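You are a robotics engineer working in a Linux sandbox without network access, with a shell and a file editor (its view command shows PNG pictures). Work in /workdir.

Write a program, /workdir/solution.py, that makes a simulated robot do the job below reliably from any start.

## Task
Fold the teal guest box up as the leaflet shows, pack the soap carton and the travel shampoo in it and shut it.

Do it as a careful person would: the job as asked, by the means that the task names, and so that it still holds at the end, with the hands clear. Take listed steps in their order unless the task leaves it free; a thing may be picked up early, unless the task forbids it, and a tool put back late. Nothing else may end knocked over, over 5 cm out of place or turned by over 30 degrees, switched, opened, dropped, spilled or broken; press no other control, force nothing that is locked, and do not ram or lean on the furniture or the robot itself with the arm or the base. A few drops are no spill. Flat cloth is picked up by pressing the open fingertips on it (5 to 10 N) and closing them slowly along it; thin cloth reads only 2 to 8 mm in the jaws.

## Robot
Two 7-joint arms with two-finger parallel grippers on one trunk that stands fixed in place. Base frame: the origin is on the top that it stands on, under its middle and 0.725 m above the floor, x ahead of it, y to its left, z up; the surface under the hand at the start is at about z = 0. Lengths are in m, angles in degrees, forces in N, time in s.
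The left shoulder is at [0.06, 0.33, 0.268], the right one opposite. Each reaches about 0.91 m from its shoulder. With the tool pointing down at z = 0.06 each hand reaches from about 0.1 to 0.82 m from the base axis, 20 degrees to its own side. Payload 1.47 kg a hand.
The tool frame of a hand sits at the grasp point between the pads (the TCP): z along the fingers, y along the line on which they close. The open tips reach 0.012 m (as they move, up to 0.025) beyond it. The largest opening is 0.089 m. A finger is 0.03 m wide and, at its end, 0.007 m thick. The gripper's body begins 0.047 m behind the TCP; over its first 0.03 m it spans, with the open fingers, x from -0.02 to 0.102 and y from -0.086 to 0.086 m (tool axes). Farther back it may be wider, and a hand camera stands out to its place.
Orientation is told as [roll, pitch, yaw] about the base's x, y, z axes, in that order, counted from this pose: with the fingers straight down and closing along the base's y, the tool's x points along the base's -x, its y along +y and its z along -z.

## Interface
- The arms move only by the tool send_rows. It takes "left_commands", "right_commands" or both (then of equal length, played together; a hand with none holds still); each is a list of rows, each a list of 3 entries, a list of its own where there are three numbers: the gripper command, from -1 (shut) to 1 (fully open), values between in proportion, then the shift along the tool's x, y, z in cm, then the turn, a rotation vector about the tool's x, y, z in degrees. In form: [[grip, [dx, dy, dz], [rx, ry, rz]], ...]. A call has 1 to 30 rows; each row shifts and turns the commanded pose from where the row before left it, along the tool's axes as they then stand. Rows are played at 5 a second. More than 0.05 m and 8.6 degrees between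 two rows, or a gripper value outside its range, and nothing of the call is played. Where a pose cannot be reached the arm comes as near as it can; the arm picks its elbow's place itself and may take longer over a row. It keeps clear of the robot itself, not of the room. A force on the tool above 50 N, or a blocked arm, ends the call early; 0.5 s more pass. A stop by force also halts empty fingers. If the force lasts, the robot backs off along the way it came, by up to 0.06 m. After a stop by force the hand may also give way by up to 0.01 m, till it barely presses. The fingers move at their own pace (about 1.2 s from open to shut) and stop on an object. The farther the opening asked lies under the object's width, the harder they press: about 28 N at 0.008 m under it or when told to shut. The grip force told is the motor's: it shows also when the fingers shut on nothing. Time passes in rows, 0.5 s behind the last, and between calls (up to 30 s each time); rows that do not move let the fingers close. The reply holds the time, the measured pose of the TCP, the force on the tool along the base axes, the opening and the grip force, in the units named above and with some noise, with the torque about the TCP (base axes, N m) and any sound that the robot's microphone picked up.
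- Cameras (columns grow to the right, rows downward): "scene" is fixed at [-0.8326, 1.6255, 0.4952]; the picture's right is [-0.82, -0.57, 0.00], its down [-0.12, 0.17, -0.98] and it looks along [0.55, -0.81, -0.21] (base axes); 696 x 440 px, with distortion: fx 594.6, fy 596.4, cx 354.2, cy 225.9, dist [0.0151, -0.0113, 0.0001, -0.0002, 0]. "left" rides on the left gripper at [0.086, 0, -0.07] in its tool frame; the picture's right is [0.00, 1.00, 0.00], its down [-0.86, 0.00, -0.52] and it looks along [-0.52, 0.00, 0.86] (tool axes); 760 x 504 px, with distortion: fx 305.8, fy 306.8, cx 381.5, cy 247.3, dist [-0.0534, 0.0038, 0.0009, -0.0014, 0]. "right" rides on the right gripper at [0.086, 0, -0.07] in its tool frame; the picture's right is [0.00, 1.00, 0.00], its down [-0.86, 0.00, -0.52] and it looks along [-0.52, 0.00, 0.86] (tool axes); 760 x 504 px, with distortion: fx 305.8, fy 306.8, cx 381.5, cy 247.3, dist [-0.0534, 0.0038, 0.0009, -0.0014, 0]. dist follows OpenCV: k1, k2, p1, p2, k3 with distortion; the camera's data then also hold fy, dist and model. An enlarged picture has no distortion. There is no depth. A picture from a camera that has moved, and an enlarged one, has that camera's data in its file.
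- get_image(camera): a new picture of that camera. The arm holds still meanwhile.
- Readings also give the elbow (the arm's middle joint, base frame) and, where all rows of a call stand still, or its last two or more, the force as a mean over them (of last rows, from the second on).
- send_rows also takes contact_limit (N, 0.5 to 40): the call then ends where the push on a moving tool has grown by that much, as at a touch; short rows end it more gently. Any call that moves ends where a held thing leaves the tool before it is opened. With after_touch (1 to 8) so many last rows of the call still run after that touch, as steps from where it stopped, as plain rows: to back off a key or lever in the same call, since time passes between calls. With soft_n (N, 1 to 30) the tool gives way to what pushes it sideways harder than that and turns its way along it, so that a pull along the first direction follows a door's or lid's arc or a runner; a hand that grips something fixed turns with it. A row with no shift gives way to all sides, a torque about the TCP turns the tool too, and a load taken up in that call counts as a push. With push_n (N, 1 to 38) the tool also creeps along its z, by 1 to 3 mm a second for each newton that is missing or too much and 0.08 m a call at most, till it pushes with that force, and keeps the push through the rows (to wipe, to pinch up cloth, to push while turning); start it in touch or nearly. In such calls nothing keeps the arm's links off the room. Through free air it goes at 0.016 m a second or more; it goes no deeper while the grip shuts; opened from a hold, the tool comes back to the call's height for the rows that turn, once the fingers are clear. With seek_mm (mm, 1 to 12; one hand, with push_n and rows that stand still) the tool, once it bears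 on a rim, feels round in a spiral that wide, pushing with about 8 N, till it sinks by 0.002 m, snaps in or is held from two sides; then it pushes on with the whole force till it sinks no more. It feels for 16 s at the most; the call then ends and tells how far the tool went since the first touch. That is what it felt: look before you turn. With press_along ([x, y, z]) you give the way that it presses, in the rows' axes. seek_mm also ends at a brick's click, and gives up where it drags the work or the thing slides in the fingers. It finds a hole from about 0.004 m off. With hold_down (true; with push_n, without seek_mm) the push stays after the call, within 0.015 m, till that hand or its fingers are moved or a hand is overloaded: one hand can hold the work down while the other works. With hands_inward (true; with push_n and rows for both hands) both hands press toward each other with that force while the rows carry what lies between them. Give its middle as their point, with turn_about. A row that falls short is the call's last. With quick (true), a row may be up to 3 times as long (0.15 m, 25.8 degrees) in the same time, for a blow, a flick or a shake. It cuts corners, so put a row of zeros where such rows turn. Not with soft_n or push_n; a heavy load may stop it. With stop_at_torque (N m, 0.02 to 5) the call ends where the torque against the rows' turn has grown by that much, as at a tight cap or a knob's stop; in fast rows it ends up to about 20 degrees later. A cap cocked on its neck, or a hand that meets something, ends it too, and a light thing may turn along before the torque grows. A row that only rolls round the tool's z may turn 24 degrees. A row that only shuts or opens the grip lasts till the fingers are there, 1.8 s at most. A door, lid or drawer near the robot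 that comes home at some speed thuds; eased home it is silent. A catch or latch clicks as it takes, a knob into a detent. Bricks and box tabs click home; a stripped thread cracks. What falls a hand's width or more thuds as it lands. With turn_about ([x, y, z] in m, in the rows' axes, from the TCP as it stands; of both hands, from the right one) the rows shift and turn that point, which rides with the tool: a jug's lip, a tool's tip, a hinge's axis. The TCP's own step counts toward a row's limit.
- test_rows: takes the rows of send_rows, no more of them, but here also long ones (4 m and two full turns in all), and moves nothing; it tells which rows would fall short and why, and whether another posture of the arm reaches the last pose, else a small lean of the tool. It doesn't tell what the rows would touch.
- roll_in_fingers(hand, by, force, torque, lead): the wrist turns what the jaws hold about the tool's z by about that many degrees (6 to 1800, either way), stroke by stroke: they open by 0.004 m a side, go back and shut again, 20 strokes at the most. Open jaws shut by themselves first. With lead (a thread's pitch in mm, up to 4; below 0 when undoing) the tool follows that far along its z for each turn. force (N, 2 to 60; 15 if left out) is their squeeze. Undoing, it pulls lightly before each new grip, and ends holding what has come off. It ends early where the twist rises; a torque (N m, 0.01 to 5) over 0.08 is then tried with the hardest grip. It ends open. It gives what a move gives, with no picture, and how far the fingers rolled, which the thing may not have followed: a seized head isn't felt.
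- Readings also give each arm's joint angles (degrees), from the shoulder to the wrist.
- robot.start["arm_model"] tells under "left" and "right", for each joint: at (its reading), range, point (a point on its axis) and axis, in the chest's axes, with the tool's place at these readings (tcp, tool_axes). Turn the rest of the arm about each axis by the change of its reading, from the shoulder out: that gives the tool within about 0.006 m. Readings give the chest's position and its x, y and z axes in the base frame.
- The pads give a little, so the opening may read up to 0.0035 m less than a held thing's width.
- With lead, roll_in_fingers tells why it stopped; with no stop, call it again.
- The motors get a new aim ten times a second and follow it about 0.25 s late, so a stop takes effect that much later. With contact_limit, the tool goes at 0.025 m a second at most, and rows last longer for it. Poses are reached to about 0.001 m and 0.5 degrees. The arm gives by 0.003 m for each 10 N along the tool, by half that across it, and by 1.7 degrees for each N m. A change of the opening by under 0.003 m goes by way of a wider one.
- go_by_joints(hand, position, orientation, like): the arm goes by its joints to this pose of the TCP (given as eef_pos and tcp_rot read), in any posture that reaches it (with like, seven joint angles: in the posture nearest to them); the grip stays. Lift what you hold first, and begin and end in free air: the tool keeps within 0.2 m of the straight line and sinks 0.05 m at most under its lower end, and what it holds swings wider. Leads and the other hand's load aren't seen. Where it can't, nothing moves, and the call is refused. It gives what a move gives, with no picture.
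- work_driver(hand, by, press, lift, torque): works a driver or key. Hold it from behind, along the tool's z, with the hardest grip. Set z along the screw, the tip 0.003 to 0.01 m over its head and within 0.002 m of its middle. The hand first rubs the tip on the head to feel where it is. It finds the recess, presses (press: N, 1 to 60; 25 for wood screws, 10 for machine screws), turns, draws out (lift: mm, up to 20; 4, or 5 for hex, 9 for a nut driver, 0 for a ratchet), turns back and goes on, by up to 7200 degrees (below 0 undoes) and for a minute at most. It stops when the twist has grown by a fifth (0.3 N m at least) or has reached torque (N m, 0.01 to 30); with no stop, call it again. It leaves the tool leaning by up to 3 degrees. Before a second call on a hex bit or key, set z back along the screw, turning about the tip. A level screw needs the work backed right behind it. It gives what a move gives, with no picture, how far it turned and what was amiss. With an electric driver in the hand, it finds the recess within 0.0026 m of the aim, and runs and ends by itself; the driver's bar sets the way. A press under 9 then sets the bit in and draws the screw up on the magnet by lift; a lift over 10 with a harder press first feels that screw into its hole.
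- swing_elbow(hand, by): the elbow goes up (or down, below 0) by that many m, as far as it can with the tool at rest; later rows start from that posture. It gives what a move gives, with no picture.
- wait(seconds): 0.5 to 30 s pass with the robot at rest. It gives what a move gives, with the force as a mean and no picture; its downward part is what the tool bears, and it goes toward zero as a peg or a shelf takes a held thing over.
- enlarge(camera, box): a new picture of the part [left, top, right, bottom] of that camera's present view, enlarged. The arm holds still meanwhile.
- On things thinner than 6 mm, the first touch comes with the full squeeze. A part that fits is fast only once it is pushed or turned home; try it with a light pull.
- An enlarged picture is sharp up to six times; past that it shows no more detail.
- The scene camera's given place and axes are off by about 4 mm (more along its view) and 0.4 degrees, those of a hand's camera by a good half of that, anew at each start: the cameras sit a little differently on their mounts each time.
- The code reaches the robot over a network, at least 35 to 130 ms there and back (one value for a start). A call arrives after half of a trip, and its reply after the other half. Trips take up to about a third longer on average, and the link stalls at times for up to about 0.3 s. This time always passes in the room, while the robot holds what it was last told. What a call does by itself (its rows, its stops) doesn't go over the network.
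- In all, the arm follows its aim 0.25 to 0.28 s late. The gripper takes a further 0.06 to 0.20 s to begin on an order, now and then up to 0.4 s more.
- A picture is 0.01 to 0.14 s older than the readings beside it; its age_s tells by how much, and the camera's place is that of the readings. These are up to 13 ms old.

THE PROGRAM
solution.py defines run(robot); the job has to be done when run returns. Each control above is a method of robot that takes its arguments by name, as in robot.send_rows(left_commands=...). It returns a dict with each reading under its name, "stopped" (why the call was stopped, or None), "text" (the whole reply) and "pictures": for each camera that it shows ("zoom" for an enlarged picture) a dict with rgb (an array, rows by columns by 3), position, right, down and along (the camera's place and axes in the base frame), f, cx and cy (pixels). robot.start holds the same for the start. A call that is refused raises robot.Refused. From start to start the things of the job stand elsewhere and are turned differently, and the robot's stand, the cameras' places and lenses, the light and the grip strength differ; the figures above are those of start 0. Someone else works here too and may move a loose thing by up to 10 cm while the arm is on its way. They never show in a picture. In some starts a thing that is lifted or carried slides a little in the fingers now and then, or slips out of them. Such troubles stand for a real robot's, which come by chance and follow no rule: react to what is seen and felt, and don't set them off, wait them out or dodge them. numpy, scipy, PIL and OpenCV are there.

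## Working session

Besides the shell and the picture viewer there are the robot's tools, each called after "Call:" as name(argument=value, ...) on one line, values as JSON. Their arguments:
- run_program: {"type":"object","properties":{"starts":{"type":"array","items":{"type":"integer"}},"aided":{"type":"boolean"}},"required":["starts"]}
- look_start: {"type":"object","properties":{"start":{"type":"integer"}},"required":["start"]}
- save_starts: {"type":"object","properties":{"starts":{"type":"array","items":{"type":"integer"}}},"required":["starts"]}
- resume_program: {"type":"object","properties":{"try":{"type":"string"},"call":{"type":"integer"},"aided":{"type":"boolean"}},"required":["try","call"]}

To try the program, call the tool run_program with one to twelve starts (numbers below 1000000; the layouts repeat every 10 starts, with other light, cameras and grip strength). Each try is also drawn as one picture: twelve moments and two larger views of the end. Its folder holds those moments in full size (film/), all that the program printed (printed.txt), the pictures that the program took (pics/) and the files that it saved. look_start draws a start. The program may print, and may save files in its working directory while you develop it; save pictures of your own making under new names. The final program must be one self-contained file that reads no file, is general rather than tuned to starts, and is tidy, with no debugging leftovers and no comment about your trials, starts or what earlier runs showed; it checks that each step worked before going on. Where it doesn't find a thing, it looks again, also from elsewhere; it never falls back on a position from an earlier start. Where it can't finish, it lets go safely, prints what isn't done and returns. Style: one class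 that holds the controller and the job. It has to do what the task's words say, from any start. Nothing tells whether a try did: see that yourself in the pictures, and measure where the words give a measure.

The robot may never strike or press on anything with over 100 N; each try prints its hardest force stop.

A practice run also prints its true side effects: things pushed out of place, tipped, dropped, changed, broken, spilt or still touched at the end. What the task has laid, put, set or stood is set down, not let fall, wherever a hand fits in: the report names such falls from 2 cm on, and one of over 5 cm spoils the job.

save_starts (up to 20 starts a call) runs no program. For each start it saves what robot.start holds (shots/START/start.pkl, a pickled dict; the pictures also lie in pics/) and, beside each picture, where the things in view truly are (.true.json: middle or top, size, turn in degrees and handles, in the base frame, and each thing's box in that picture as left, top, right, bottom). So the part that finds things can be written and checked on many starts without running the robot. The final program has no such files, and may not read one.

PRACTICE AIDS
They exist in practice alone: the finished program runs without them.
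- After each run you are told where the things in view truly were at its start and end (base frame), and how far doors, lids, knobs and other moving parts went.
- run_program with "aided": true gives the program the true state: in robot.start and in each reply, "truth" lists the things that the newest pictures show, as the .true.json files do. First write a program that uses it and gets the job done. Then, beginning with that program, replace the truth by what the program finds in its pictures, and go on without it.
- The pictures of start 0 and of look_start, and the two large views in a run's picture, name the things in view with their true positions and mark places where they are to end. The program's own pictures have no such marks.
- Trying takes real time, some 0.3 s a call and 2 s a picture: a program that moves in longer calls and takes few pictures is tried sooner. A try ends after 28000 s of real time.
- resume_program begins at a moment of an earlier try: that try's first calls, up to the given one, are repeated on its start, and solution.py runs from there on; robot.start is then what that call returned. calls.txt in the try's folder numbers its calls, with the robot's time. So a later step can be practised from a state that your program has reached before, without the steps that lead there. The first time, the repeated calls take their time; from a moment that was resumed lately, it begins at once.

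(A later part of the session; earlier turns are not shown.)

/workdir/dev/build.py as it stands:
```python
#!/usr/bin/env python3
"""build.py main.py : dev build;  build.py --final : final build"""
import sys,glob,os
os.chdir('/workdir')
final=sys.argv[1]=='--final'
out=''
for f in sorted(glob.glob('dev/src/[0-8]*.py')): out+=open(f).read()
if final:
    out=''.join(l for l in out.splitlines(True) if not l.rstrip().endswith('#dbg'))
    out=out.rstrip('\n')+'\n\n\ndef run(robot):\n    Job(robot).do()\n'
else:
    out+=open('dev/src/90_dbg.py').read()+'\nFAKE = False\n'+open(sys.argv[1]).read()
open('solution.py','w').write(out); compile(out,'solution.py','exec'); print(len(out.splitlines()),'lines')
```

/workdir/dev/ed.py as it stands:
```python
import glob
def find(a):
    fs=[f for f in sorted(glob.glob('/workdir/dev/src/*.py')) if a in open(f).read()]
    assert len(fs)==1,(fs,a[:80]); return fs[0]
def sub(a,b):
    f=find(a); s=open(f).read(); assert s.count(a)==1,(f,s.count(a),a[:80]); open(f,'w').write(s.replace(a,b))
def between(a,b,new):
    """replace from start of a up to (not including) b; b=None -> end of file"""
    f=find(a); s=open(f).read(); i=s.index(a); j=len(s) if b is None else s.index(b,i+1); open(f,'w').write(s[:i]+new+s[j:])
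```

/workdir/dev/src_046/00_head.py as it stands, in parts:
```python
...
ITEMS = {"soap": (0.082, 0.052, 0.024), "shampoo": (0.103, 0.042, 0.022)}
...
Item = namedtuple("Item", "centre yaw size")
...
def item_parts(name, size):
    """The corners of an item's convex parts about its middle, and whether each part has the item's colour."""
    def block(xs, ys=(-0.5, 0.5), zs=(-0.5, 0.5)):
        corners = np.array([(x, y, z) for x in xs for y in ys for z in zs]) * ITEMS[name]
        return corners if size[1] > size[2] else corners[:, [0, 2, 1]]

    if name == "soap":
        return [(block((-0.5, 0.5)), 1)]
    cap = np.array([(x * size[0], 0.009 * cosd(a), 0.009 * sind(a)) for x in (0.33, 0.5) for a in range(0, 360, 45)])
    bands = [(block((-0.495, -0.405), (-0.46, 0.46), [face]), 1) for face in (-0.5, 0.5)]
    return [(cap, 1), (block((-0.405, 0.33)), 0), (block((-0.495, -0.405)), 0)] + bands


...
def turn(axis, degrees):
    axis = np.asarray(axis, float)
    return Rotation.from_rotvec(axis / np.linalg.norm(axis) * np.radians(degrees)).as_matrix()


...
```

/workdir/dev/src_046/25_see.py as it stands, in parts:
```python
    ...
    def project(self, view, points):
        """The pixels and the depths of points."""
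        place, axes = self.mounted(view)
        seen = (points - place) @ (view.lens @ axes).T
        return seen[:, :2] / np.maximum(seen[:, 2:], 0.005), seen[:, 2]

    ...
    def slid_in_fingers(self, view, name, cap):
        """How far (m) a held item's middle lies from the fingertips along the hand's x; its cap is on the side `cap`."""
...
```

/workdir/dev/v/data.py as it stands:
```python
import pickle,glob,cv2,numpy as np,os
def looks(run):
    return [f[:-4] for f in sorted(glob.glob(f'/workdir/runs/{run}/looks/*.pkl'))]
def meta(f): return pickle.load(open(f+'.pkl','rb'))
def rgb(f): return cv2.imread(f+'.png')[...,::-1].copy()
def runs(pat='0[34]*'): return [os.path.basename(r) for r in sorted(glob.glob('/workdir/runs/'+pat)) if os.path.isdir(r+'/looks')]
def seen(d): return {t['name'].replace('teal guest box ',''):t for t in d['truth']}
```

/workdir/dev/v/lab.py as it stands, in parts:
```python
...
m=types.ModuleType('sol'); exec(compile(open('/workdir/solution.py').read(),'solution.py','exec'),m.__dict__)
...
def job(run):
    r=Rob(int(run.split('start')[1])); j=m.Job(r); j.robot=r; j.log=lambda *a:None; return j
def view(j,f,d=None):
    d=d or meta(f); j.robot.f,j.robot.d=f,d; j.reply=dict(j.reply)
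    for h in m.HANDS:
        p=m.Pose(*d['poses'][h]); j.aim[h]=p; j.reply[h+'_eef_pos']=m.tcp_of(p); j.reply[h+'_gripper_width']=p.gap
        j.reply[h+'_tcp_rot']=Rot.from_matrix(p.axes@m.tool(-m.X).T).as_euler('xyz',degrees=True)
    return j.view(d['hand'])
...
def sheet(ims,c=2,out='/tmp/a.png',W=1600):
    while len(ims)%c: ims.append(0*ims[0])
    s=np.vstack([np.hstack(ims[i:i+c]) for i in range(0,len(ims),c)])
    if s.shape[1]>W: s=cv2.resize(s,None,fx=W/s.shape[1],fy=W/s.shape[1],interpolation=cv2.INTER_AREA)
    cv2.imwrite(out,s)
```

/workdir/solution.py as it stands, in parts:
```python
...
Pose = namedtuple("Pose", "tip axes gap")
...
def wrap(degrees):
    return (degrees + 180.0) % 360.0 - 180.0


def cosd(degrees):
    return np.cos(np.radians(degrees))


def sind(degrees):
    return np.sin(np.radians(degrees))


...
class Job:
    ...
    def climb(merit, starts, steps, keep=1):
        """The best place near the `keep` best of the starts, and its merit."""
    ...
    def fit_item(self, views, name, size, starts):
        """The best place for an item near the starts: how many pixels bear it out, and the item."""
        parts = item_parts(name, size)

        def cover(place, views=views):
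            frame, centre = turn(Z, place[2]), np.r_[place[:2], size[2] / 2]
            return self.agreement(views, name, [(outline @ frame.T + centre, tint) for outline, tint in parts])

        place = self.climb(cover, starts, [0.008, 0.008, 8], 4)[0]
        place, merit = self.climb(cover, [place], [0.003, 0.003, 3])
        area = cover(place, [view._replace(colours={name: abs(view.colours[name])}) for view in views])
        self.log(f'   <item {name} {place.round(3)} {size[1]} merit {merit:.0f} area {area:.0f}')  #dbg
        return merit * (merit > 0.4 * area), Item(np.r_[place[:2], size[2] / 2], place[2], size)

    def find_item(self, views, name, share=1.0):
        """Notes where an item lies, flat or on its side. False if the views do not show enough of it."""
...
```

```bash
cd /workdir; cat dev/v/lab.py; cd dev; python3 - <<'EOF'
from ed import *
sub('''        place = self.climb(cover, starts, [0.008, 0.008, 8], 4)[0]
        place, merit = self.climb(cover, [place], [0.003, 0.003, 3])
''','''        place = self.climb(cover, starts, [0.008, 0.008, 8], 4)[0]
        if name == "shampoo":       # its cap alone does not tell which way it lies
            cap = place[:2] + 0.415 * size[0] * np.array([cosd(place[2]), sind(place[2])])
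            round_cap = [np.r_[cap - 0.415 * size[0] * np.array([cosd(yaw), sind(yaw)]), yaw] for yaw in range(0, 360, 4)]
            place = self.climb(cover, [place, max(round_cap, key=cover)], [0.003, 0.003, 3], 2)[0]
        place, merit = self.climb(cover, [place], [0.003, 0.003, 3])
''')
EOF
cd ..; cp solution.py /tmp/sol_old.py; python3 dev/build.py dev/p_reach.py
cat > dev/v/it7.py <<'EOF'
import sys; sys.path[:0]=['/workdir/dev/v']
from lab import *
import importlib.util
sp=importlib.util.spec_from_file_location('old','/tmp/sol_old.py'); old=importlib.util.module_from_spec(sp); sp.loader.exec_module(old)
res=[]
for r in runs(sys.argv[1]):
    j=None
    for f in looks(r):
        d=meta(f)
        if d['hand']=='scene' or not (d['tag'].startswith('check_item') or d['tag']=='release'): continue
        T=seen(d).get('travel shampoo'); p=m.Pose(*d['poses'][d['hand']])
        if not T or np.linalg.norm((T['centre']-p.tip)[:2])>0.1: continue
        j=j or job(r); j.log=lambda *a:None; j.mounts=d['mounts']; v=view(j,f,d); o=[]
        for fit in (old.Job.fit_item,m.Job.fit_item):
            j.items={}; j.fit_item=lambda *a:fit(j,*a); ok=j.find_item([v],'shampoo'); it=j.items.get('shampoo')
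            o.append((round(1000*np.linalg.norm((it.centre-T['centre'])[:2])),round(m.wrap(it.yaw-T['yaw']))) if ok else None)
        res.append(o)
        if any(x is None or x[0]>4 for x in o): print(r,f[-3:],d['tag'],o)
print(len(res))
EOF
(python3 dev/v/it7.py '046*' & python3 dev/v/it7.py '04[34]*'; wait)
```

```text
import sys,types,time; sys.path[:0]=['/workdir/dev/v','/workdir/dev']
from data import *
from scipy.spatial.transform import Rotation as Rot
cv2.setNumThreads(1)
np.set_printoptions(precision=1,suppress=True,linewidth=220)
m=types.ModuleType('sol'); exec(compile(open('/workdir/solution.py').read(),'solution.py','exec'),m.__dict__)
NAMES={'front wall':'front','back wall':'back','lid':'lid','tuck flap':'tuck'}
for w,s in(('left',-1),('right',1)):
    for a,b in(('front ear',)*2,('back ear',)*2,('outer wall','outer'),('wall top','rim'),('inner wall','inner'),('lid wing','wing')): NAMES[w+' '+a]=(b,s)
def short(k): return k[0].upper()+k[1] if isinstance(k,str) else ''.join(w[0] for w in k[0].split())+'+-'[k[1]<0]
class Rob:
    Refused=Exception
    def __init__(s,start): s.start=pickle.load(open(f'/workdir/shots/{start%10}/start.pkl','rb'))
    def get_image(s,camera): return {'text':'','pictures':{camera:dict(s.d['cam'],rgb=rgb(s.f))}}
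def job(run):
    r=Rob(int(run.split('start')[1])); j=m.Job(r); j.robot=r; j.log=lambda *a:None; return j
def view(j,f,d=None):
    d=d or meta(f); j.robot.f,j.robot.d=f,d; j.reply=dict(j.reply)
    for h in m.HANDS:
        p=m.Pose(*d['poses'][h]); j.aim[h]=p; j.reply[h+'_eef_pos']=m.tcp_of(p); j.reply[h+'_gripper_width']=p.gap
        j.reply[h+'_tcp_rot']=Rot.from_matrix(p.axes@m.tool(-m.X).T).as_euler('xyz',degrees=True)
    return j.view(d['hand'])
def truth(d):
    K=d['known']; t=K['teal guest box']; folds=dict.fromkeys(m.BLANK,0.0); folds.update({k:K[n]['now'] for n,k in NAMES.items() if n in K})
    yaw=t['yaw']; S=seen(d)
    return np.r_[t['centre'][:2],yaw],folds,{k for n,k in NAMES.items() if n in S}
def set_truth(j,d):
    p,j.folds,_=truth(d); j.set_frame(p,p[2])
def overlay(j,f,v,zoom=2,reach=6):
    d=meta(f); c=d['cam']; im=cv2.undistort(rgb(f),v.lens,np.array(c['dist']))[...,::-1].copy()
    im[v.hidden]=(im[v.hidden]*0.7+[60,0,40]).astype(np.uint8)
    im=cv2.resize(im,None,fx=zoom,fy=zoom,interpolation=cv2.INTER_CUBIC); got={}
    def tr(fr,ev,arg):
        if fr.f_code.co_name=='match_edges':
            def loc(fr,ev,arg):
                if ev=='return': got.update(fr.f_locals)
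                return loc
            return loc
    sys.settrace(tr); off=j.match_edges(v,reach)[0]; sys.settrace(None)
    for p,a,o,s in zip(got['pixels'],got['across'],off,got['outermost']):
        q=tuple(np.int32(((p+.5)*zoom-.5)*16))
        cv2.circle(im,q,24,(0,0,255) if np.isnan(o) else (0,255,255) if s else (255,0,255),-1,cv2.LINE_AA,4)
        if not np.isnan(o): cv2.line(im,q,tuple(np.int32(((p+a*o*4+.5)*zoom-.5)*16)),(255,255,255),1,cv2.LINE_AA,4)
    cv2.putText(im,f.split('/')[-3]+' '+f[-3:]+' '+d['tag'],(5,22),0,0.7,(0,0,255),2)
    return im
def sheet(ims,c=2,out='/tmp/a.png',W=1600):
    while len(ims)%c: ims.append(0*ims[0])
    s=np.vstack([np.hstack(ims[i:i+c]) for i in range(0,len(ims),c)])
    if s.shape[1]>W: s=cv2.resize(s,None,fx=W/s.shape[1],fy=W/s.shape[1],interpolation=cv2.INTER_AREA)
    cv2.imwrite(out,s)
2026 lines
046_start405 363 check_item<pick [(87, -179), (0, 0)]
046_start415 398 check_item<pick [(85, 177), (85, -178)]
046_start417 321 check_item<pick [(86, 180), (2, 0)]
046_start417 338 check_item<pick [(88, 178), (2, 0)]
046_start425 380 check_item<pick [(87, -178), (87, -178)]
046_start427 318 check_item<pick [(85, 177), (3, -1)]
046_start427 334 check_item<pick [(90, 179), (4, -1)]
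40
043_start200 029 release [(6, 5), (3, 1)]
043_start201 304 check_item<pick [(87, -172), (87, -172)]
043_start204 376 check_item<pick [(86, 178), (1, 0)]
043_start205 501 check_item<pick [(88, -174), (88, -174)]
043_start206 388 check_item<pick [(86, -180), (4, 1)]
043_start206 405 check_item<pick [(89, -173), (3, 0)]
043_start206 421 release [(84, 175), (1, 0)]
043_start211 310 check_item<pick [(87, 178), (86, 179)]
044_start300 022 check_item<pick [(5, -1), (5, -1)]
044_start301 320 check_item<pick [(87, -176), (87, 176)]
044_start301 346 check_item<pick [(86, 174), (86, 177)]
044_start302 391 check_item<pick [(86, -180), (86, 179)]
044_start304 090 check_item<pick [(64, -90), (66, -93)]
044_start309 326 check_item<pick [(87, 178), (87, 178)]
044_start329 325 check_item<pick [(85, 176), (1, 1)]
60
```

```bash
cd /workdir; cat > dev/v/it8.py <<'EOF'
import sys; sys.path[:0]=['/workdir/dev/v']
from lab import *
ims=[]
for a in sys.argv[1:]:
    r,n=a.split(':'); f=f'/workdir/runs/{r}/looks/{n}'; d=meta(f); j=job(r); j.mounts=d['mounts']; v=view(j,f,d); j.log=print
    T=seen(d)['travel shampoo']; j.items={'shampoo':m.Item(np.array(T['centre']),T['yaw'],m.ITEMS['shampoo'])}; j.find_item([v],'shampoo')
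    im=cv2.undistort(rgb(f),v.lens,np.array(d['cam']['dist']))[...,::-1].copy()
    for o,t in m.item_parts('shampoo',m.ITEMS['shampoo']): cv2.polylines(im,[cv2.convexHull(np.int32(j.project(v,o@m.turn(m.Z,T['yaw']).T+T['centre'])[0]))],True,(0,0,255),1)
    ims+=[im,cv2.cvtColor(np.uint8(127+127*v.colours['shampoo']),cv2.COLOR_GRAY2BGR)]
sheet(ims,2,W=1300)
EOF
python3 dev/v/it8.py 046_start425:380 044_start309:326
```

```text
   <item shampoo [  0.287  -0.258 271.841] 0.042 merit 1069 area 1070
   <item shampoo [ 0.291 -0.343 92.233] 0.022 merit 1104 area 1300
   <item shampoo [ 0.288 -0.345 89.382] 0.042 merit 1112 area 1732
   <item shampoo [ -0.043   0.681 305.117] 0.042 merit 1038 area 1040
   <item shampoo [  0.008   0.613 128.178] 0.022 merit 1222 area 1302
   <item shampoo [  0.009   0.611 127.561] 0.042 merit 1144 area 1627
```

View /tmp/a.png

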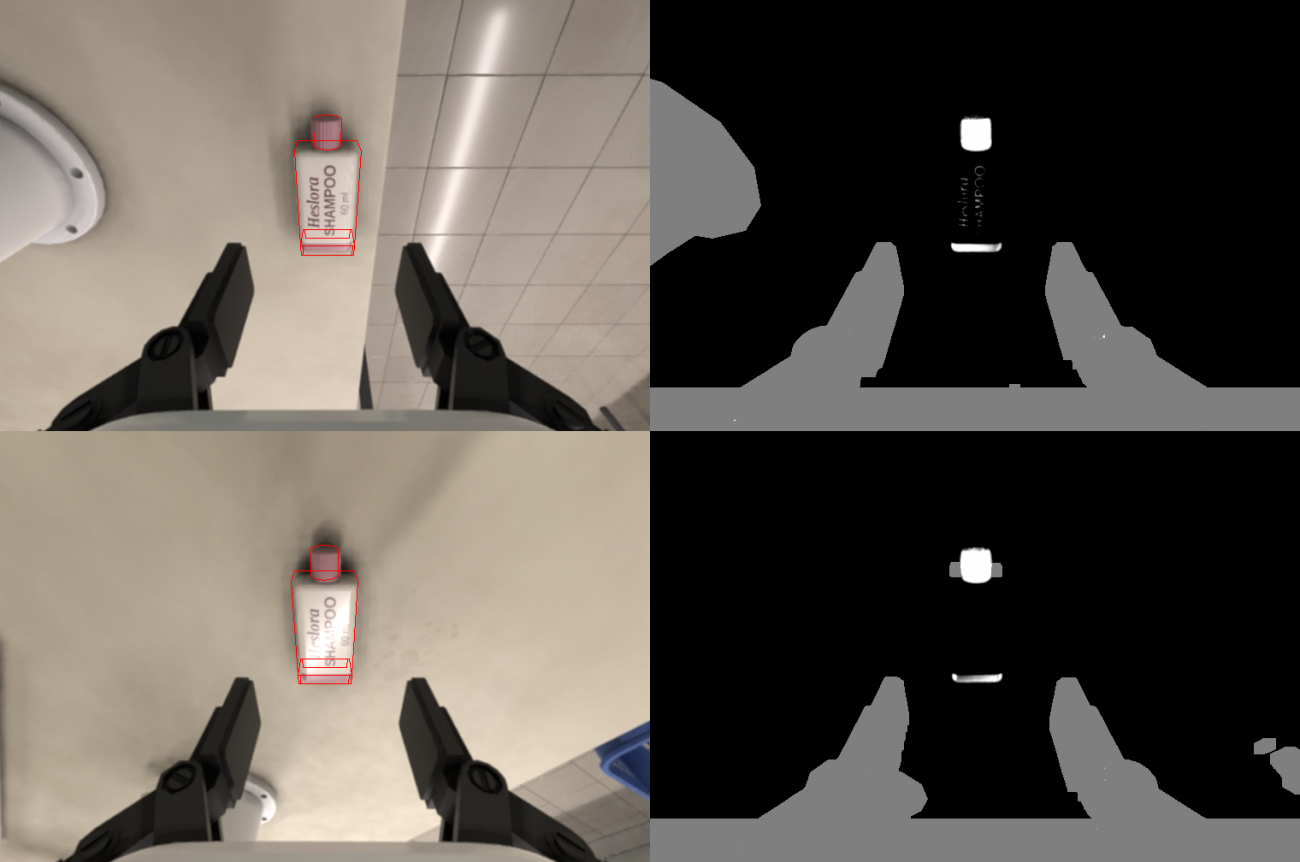

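```bash
cd /workdir; cat > dev/v/it9.py <<'EOF'
import sys; sys.path[:0]=['/workdir/dev/v']
from lab import *
xs=np.arange(-0.56,-0.33,0.015); ys=np.arange(0,0.6,0.06)
print('      ',' '.join(f'{x:5.2f}' for x in xs))
acc={}
for r in runs('04[346]*'):
    j=None
    for f in looks(r):
        d=meta(f)
        if d['hand']=='scene' or not (d['tag'].startswith('check_item') or d['tag']in('release','survey')): continue
        T=seen(d).get('travel shampoo'); p=m.Pose(*d['poses'][d['hand']])
        if not T or T['tilt']>2 or T['centre'][2]>0.0125: continue
        if d['tag']=='survey' and int(f[-3:])>12: continue
        j=j or job(r); j.log=lambda *a:None; j.mounts=d['mounts']; v=view(j,f,d)
        j.items={'shampoo':m.Item(np.array(T['centre']),T['yaw'],m.ITEMS['shampoo'])}
        F=m.turn(m.Z,T['yaw']); C=np.array(T['centre'])
        def samp(P):
            q=j.project(v,P*m.ITEMS['shampoo']@F.T+C)[0].astype(np.float32)
            return cv2.remap(v.colours['shampoo'],q[:,:1],q[:,1:],cv2.INTER_LINEAR,borderValue=np.nan)[:,0]
        a=np.mean([samp(np.c_[xs,0*xs+y,0*xs+0.5]) for y in (-0.3,0,0.3)],axis=0)
        b=samp(np.c_[0*ys-0.44,ys,0*ys+0.5])/2+samp(np.c_[0*ys-0.44,-ys,0*ys+0.5])/2
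        loc=F.T@(v.place-C); key=(d['tag'][:6],'cam at tail' if loc[0]<-0.05 else 'cam at cap')
        acc.setdefault(key,[]).append(np.r_[a,b])
for k,a in acc.items(): print(k,len(a)); a=np.nanmean(a,axis=0); print('      ',' '.join(f'{x:5.2f}' for x in a[:len(xs)]),'|',' '.join(f'{x:5.2f}' for x in a[len(xs):]))
EOF
python3 dev/v/it9.py
```

```text
       -0.56 -0.55 -0.53 -0.52 -0.50 -0.48 -0.47 -0.45 -0.44 -0.42 -0.41 -0.39 -0.38 -0.36 -0.35 -0.33
('survey', 'cam at tail') 85
       -0.64 -0.54 -0.38 -0.10  0.24  0.50  0.63  0.65  0.62  0.54  0.37  0.12 -0.22 -0.52 -0.68 -0.74 |  0.66  0.66  0.66  0.66  0.64  0.59  0.46  0.18 -0.19 -0.57
('check_', 'cam at cap') 61
       -1.00 -1.00 -1.00 -1.00 -1.00 -0.94 -0.47  0.16  0.56  0.63  0.57  0.26 -0.21 -0.83 -1.00 -1.00 |  0.54  0.54  0.56  0.56  0.55  0.56  0.59  0.19 -0.76 -1.00
('releas', 'cam at cap') 34
       -0.94 -0.94 -0.94 -0.93 -0.83 -0.72 -0.35  0.32  0.70  0.79  0.74  0.53  0.02 -0.77 -0.94 -0.94 |  0.73  0.73  0.72  0.71  0.70  0.69  0.66  0.30 -0.63 -0.94
('check_', 'cam at tail') 57
       -0.97 -0.97 -0.97 -0.70  0.03  0.94  0.96  0.97  0.96  0.95  0.95  0.84  0.12 -0.60 -0.91 -0.91 |  0.95  0.95  0.95  0.95  0.95  0.96  0.95  0.81 -0.09 -0.93
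('releas', 'cam at tail') 38
       -0.93 -0.93 -0.93 -0.86 -0.17  0.89  0.90  0.93  0.93  0.93  0.92  0.76 -0.27 -0.91 -0.91 -0.91 |  0.93  0.93  0.93  0.93  0.93  0.93  0.93  0.76 -0.10 -0.83
('survey', 'cam at cap') 32
       -0.84 -0.84 -0.82 -0.73 -0.57 -0.31 -0.02  0.30  0.51  0.57  0.61  0.38  0.01 -0.44 -0.67 -0.77 |  0.56  0.57  0.57  0.56  0.55  0.49  0.33  0.06 -0.26 -0.63
```

```bash
cd /workdir/dev; python3 - <<'EOF'
from ed import *
sub('''    bands = [(block((-0.495, -0.405), (-0.46, 0.46), [face]), 1) for face in (-0.5, 0.5)]
    return [(cap, 1), (block((-0.405, 0.33)), 0), (block((-0.495, -0.405)), 0)] + bands
''','''    bands = [(np.vstack([block([x], (-0.45, 0.45), [face * z]) for x, z in ((-0.485, 0.35), (-0.385, 0.5))]), 1)
             for face in (-1, 1)]
    return [(cap, 1), (block((-0.385, 0.33)), 0), (block((-0.485, -0.385)), 0)] + bands
''')
EOF
cd ..; python3 dev/build.py dev/p_reach.py; (python3 dev/v/it7.py '046*' & python3 dev/v/it7.py '04[34]*'; wait)
```

```text
2027 lines
046_start405 363 check_item<pick [(87, -179), (1, 0)]
046_start415 398 check_item<pick [(85, 177), (3, 0)]
046_start417 321 check_item<pick [(86, 180), (0, 0)]
046_start417 338 check_item<pick [(88, 178), (1, 0)]
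046_start425 380 check_item<pick [(87, -178), (1, 0)]
046_start427 318 check_item<pick [(85, 177), (1, 0)]
046_start427 334 check_item<pick [(90, 179), (2, 0)]
40
043_start200 029 release [(6, 5), (2, 1)]
043_start201 304 check_item<pick [(87, -172), (2, 1)]
043_start204 376 check_item<pick [(86, 178), (2, 0)]
043_start205 501 check_item<pick [(88, -174), (1, 1)]
043_start206 388 check_item<pick [(86, -180), (1, 0)]
043_start206 405 check_item<pick [(89, -173), (2, 1)]
043_start206 421 release [(84, 175), (2, 0)]
043_start211 310 check_item<pick [(87, 178), (1, 1)]
044_start300 022 check_item<pick [(5, -1), (2, -1)]
044_start301 320 check_item<pick [(87, -176), (2, 1)]
044_start301 346 check_item<pick [(86, 174), (3, 0)]
044_start302 391 check_item<pick [(86, -180), (2, 0)]
044_start304 090 check_item<pick [(64, -90), (6, 7)]
044_start309 326 check_item<pick [(87, 178), (2, 0)]
044_start329 325 check_item<pick [(85, 176), (2, 1)]
60
```

```bash
cd /workdir; cat > dev/v/it10.py <<'EOF'
import sys; sys.path[:0]=['/workdir/dev/v']
from lab import *
for r in runs(sys.argv[1]):
    j=job(r); j.log=lambda *a:None; V=[]; o=[]
    for f in looks(r):
        d=meta(f)
        if d['tag']!='survey': break
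        V.append(view(j,f,d)); K=d['known']
    for k,n in (('soap','soap carton'),('shampoo','travel shampoo')):
        for c in range(3,len(V)+1):
            if c<len(V) and c<4: continue
            j.items={}
            if j.find_item(V[:c],k): break
        it=j.items.get(k); T=K.get(n)
        o.append((k,c,round(1000*np.linalg.norm((it.centre-T['centre'])[:2])),round(m.wrap((it.yaw-T['yaw'])*(1+(k=='soap')))),it.size[1]) if it and T else None)
    for f in looks(r):
        d=meta(f); T=seen(d).get('travel shampoo'); p=m.Pose(*d['poses'][d['hand']]) if d['hand']!='scene' else None
        if d['tag']=='put_in_box' and T and np.linalg.norm(T['centre']-p.tip)<0.02:
            j.mounts=d['mounts']; v=view(j,f,d); j.items['shampoo']=m.Item(None,0,m.ITEMS['shampoo']); cap=np.sign(p.axes[:,0]@m.turn(m.Z,T['yaw'])[:,0])
            o.append(('slid',int(cap),round(1000*(j.slid_in_fingers(v,'shampoo',cap)-p.axes[:,0]@(T['centre']-p.tip)),1)))
    print(r[4:],*o,flush=True)
EOF
(python3 dev/v/it10.py '04[46]*' & python3 dev/v/it10.py '043*'; wait) | sed 's/np.float64//g; s/[(),]//g'; python3 dev/v/it6.py 2>&1 | cut -c1-120 | tail -30
```

```text
start300 'soap' 4 5 8 0.052 'shampoo' 4 3 0 0.042
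start200 'soap' 4 10 9 0.052 'shampoo' 4 6 -1 0.042 'slid' 1 -0.7
start301 'soap' 4 2 3 0.052 'shampoo' 5 3 0 0.042 'slid' 1 0.5
start201 'soap' 4 2 2 0.052 'shampoo' 5 2 1 0.042 'slid' 1 -0.5
start302 'soap' 4 1 -1 0.052 'shampoo' 4 1 1 0.042 'slid' 1 -1.2
start202 'soap' 4 2 3 0.052 'shampoo' 4 5 2 0.042 'slid' 1 -0.0
start203 'soap' 4 3 1 0.052 'shampoo' 4 0 1 0.042 'slid' 1 0.3
start303 'soap' 4 4 1 0.052 'shampoo' 4 10 1 0.042
start204 'soap' 4 2 1 0.052 'shampoo' 4 2 -1 0.042 'slid' 1 -0.8
start304 'soap' 4 3 -1 0.052 'shampoo' 4 1 0 0.042
start205 'soap' 4 2 -3 0.052 'shampoo' 4 2 1 0.042 'slid' 1 -0.6
start305 'soap' 4 4 -2 0.052 'shampoo' 4 2 1 0.042
start206 'soap' 4 5 1 0.052 'shampoo' 4 3 1 0.042 'slid' 1 -1.7
start306 'soap' 4 2 -1 0.052 'shampoo' 5 1 1 0.042 'slid' 1 -2.1
start207 'soap' 4 2 4 0.052 'shampoo' 4 4 -1 0.042 'slid' 1 -0.7
start307 'soap' 4 1 1 0.052 'shampoo' 4 3 0 0.042
start208 'soap' 4 2 1 0.052 'shampoo' 4 2 0 0.042 'slid' 1 -1.7
start308 'soap' 4 3 -1 0.052 'shampoo' 4 4 0 0.042
start309 'soap' 4 3 -2 0.052 None 'slid' 1 -0.8
start209 'soap' 4 2 2 0.052 'shampoo' 7 3 1 0.042
start319 'soap' 4 4 1 0.052 'shampoo' 5 8 0 0.042 'slid' 1 -1.1
start211 'soap' 4 1 1 0.052 'shampoo' 5 5 2 0.042 'slid' 1 -0.0
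start329 'soap' 4 2 -4 0.052 'shampoo' 5 5 2 0.042 'slid' 1 -1.8
start219 'soap' 4 4 -2 0.052 'shampoo' 5 1 1 0.042
start400 'soap' 4 6 3 0.052 'shampoo' 4 1 -1 0.042 'slid' 1 -1.9
start401 'soap' 4 0 3 0.052 'shampoo' 5 3 1 0.042
start403 'soap' 4 2 2 0.052 'shampoo' 4 8 1 0.042 'slid' 1 -1.4
start404 'soap' 4 3 -1 0.052 'shampoo' 4 1 0 0.042
start405 'soap' 4 4 -5 0.052 'shampoo' 4 6 0 0.042 'slid' 1 -1.6
start407 'soap' 4 4 2 0.052 'shampoo' 4 1 -1 0.042 'slid' 1 -1.9
start408 'soap' 4 2 -1 0.052 'shampoo' 4 5 1 0.042 'slid' 1 -1.9
start415 'soap' 4 3 -1 0.052 'shampoo' 4 4 0 0.042 'slid' 1 0.0
start417 'soap' 4 3 2 0.052 'shampoo' 4 2 0 0.042 'slid' 1 -0.8
start425 'soap' 4 3 -2 0.052 'shampoo' 4 1 1 0.042 'slid' 1 -0.9
start427 'soap' 4 5 3 0.052 'shampoo' 4 4 -1 0.042 'slid' 1 -0.6
start437 'soap' 4 3 2 0.052 'shampoo' 4 4 -1 0.042 'slid' 1 -1.6
040_start1 1.0 -0.4 [ 0.0002 -0.001   0.2528] 3912 [ 0.6 -0.6 -0.6] 0
040_start17 1.0 -0.3 [ 0.     -0.001   0.4018] 4294 [ 0.3 -0.2 -0.5] 0
040_start2 1.0 -2.2 [-0.0023  0.0009 -0.9055] 3709 [-0.1  0.1  0.4] 0
040_start22 1.0 -0.1 [ 0.0003 -0.0015  0.2986] 3758 [ 0.4 -0.2 -0.4] 0
040_start27 1.0 -1.0 [-0.0011  0.      0.0029] 3884 [-0.1 -0.1 -0.8] 0
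040_start3 1.0 -1.7 [-0.0019 -0.0002 -0.413 ] 3060 [-0.2  0.5 -0.7] 0
040_start37 1.0 -1.1 [-0.0019 -0.0003  0.0036] 4464 [-0.8  0.5 -0.4] 0
040_start6 1.0 -1.7 [-0.0011 -0.0001  0.4359] 3853 [ 0.6  0.2 -0.5] 0
040_start7 1.0 -1.0 [-0.0004 -0.0006  0.0243] 3947 [ 0.7 -0.5 -1.5] 0
037_start12 1.0 -1.7 [-0.0023  0.0004 -0.8738] 3566 [-0.6 -0.   0. ] 0
039_start12 1.0 -1.5 [-0.0001  0.0001  0.2477] 3716 [ 1.5 -0.2  0.6] 0
039_start27 1.0 -0.8 [-0.0011  0.      0.1996] 3885 [-0.3 -0.2 -0.1] 0
039_start37 1.0 -1.0 [-0.0016 -0.0015  0.4988] 4567 [-0.6 -0.3 -1.9] 0
039_start6 1.0 -2.1 [-0.0027 -0.     -0.0045] 3744 [-0.6  0.2 -0.3] 0
039_start7 1.0 -2.6 [-0.002  -0.     -1.4886] 3949 [ 0.6 -0.1 -2.7] 0
{'name': 'travel shampoo', 'centre': [0.109, 0.173, 0.011], 'size': [0.103, 0.042, 0.022], 'yaw': 95.0, 'tilt': 0, 'foot
{'name': 'travel shampoo', 'centre': [0.29, -0.345, 0.011], 'size': [0.103, 0.042, 0.022], 'yaw': 90.0, 'tilt': 0, 'foot
```

```bash
cd /workdir; grep -m14 "<item shampoo\|survey err\|DONE" runs/044_start309/log.txt | cut -c1-100; cat > /tmp/x.py <<'EOF'
import sys; sys.path[:0]=['/workdir/dev/v']
from lab import *
r='044_start309'; j=job(r); j.log=print; V=[]
for f in looks(r):
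    d=meta(f)
    if d['tag']!='survey': break
    V.append(view(j,f,d))
    if len(V)>3: j.items={}; print(len(V), j.find_item(V,'shampoo'), d['known'].get('travel shampoo'))
ims=[]
for v,f in list(zip(V,looks(r)))[3:]:
    d=meta(f); im=cv2.undistort(rgb(f),v.lens,np.array(d['cam']['dist']))[...,::-1].copy()
    for o,t in m.item_parts('shampoo',m.ITEMS['shampoo']): cv2.polylines(im,[cv2.convexHull(np.int32(j.project(v,o@m.turn(m.Z,127).T+[0.007,0.611,0.011])[0]))],True,(0,0,255),1)
    ims.append(im)
sheet(ims,2,W=1300)
EOF
python3 /tmp/x.py; grep -h "<slid shampoo" runs/04[346]_start*/log.txt | sed 's/.*\[ *//' | awk '{s+=$1;n++} END{print s/n}'
```

```text
   <item shampoo [  0.006   0.612 126.844] 0.042 merit 141 area 156
   <item shampoo [  0.002   0.607 130.805] 0.022 merit 0 area 0
   (11) survey err 1.3 -0.0 -0.1  soap:[-1  0] {'shampoo'}
   <item shampoo [  0.008   0.612 127.199] 0.042 merit 307 area 336
   <item shampoo [ -0.062   0.683 130.296] 0.022 merit 17 area 23
   (14) survey err 1.3 -0.0 -0.1  soap:[-1  0] shampoo:[1 1] 
   <14> DONE find the box, the soap and the shampoo
   <35> DONE clear the work place
   <79> DONE crease the front wall
   <133> DONE crease the front ears
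   <244> DONE crease the back ears and the side walls
   <302> DONE set up and lock the walls
   <item shampoo [ -0.043   0.681 305.117] 0.042 merit 1038 area 1040
   <item shampoo [  0.004   0.61  122.86 ] 0.022 merit 1207 area 1289
   <item shampoo [  0.013   0.603 126.425] 0.042 merit 114 area 178
   <item shampoo [ -0.002   0.617 130.254] 0.022 merit 1 area 6
4 False {'name': 'travel shampoo', 'centre': [0.007, 0.611, 0.011], 'size': [0.103, 0.042, 0.022], 'yaw': 127.0, 'tilt': 0, 'foot_top_z': [0.0, 0.022]}
   <item shampoo [  0.013   0.607 126.446] 0.042 merit 238 area 378
   <item shampoo [ -0.046   0.69  128.932] 0.022 merit 0 area 0
5 False {'name': 'travel shampoo', 'centre': [0.007, 0.611, 0.011], 'size': [0.103, 0.042, 0.022], 'yaw': 127.0, 'tilt': 0, 'foot_top_z': [0.0, 0.022]}
-0.00136154
```

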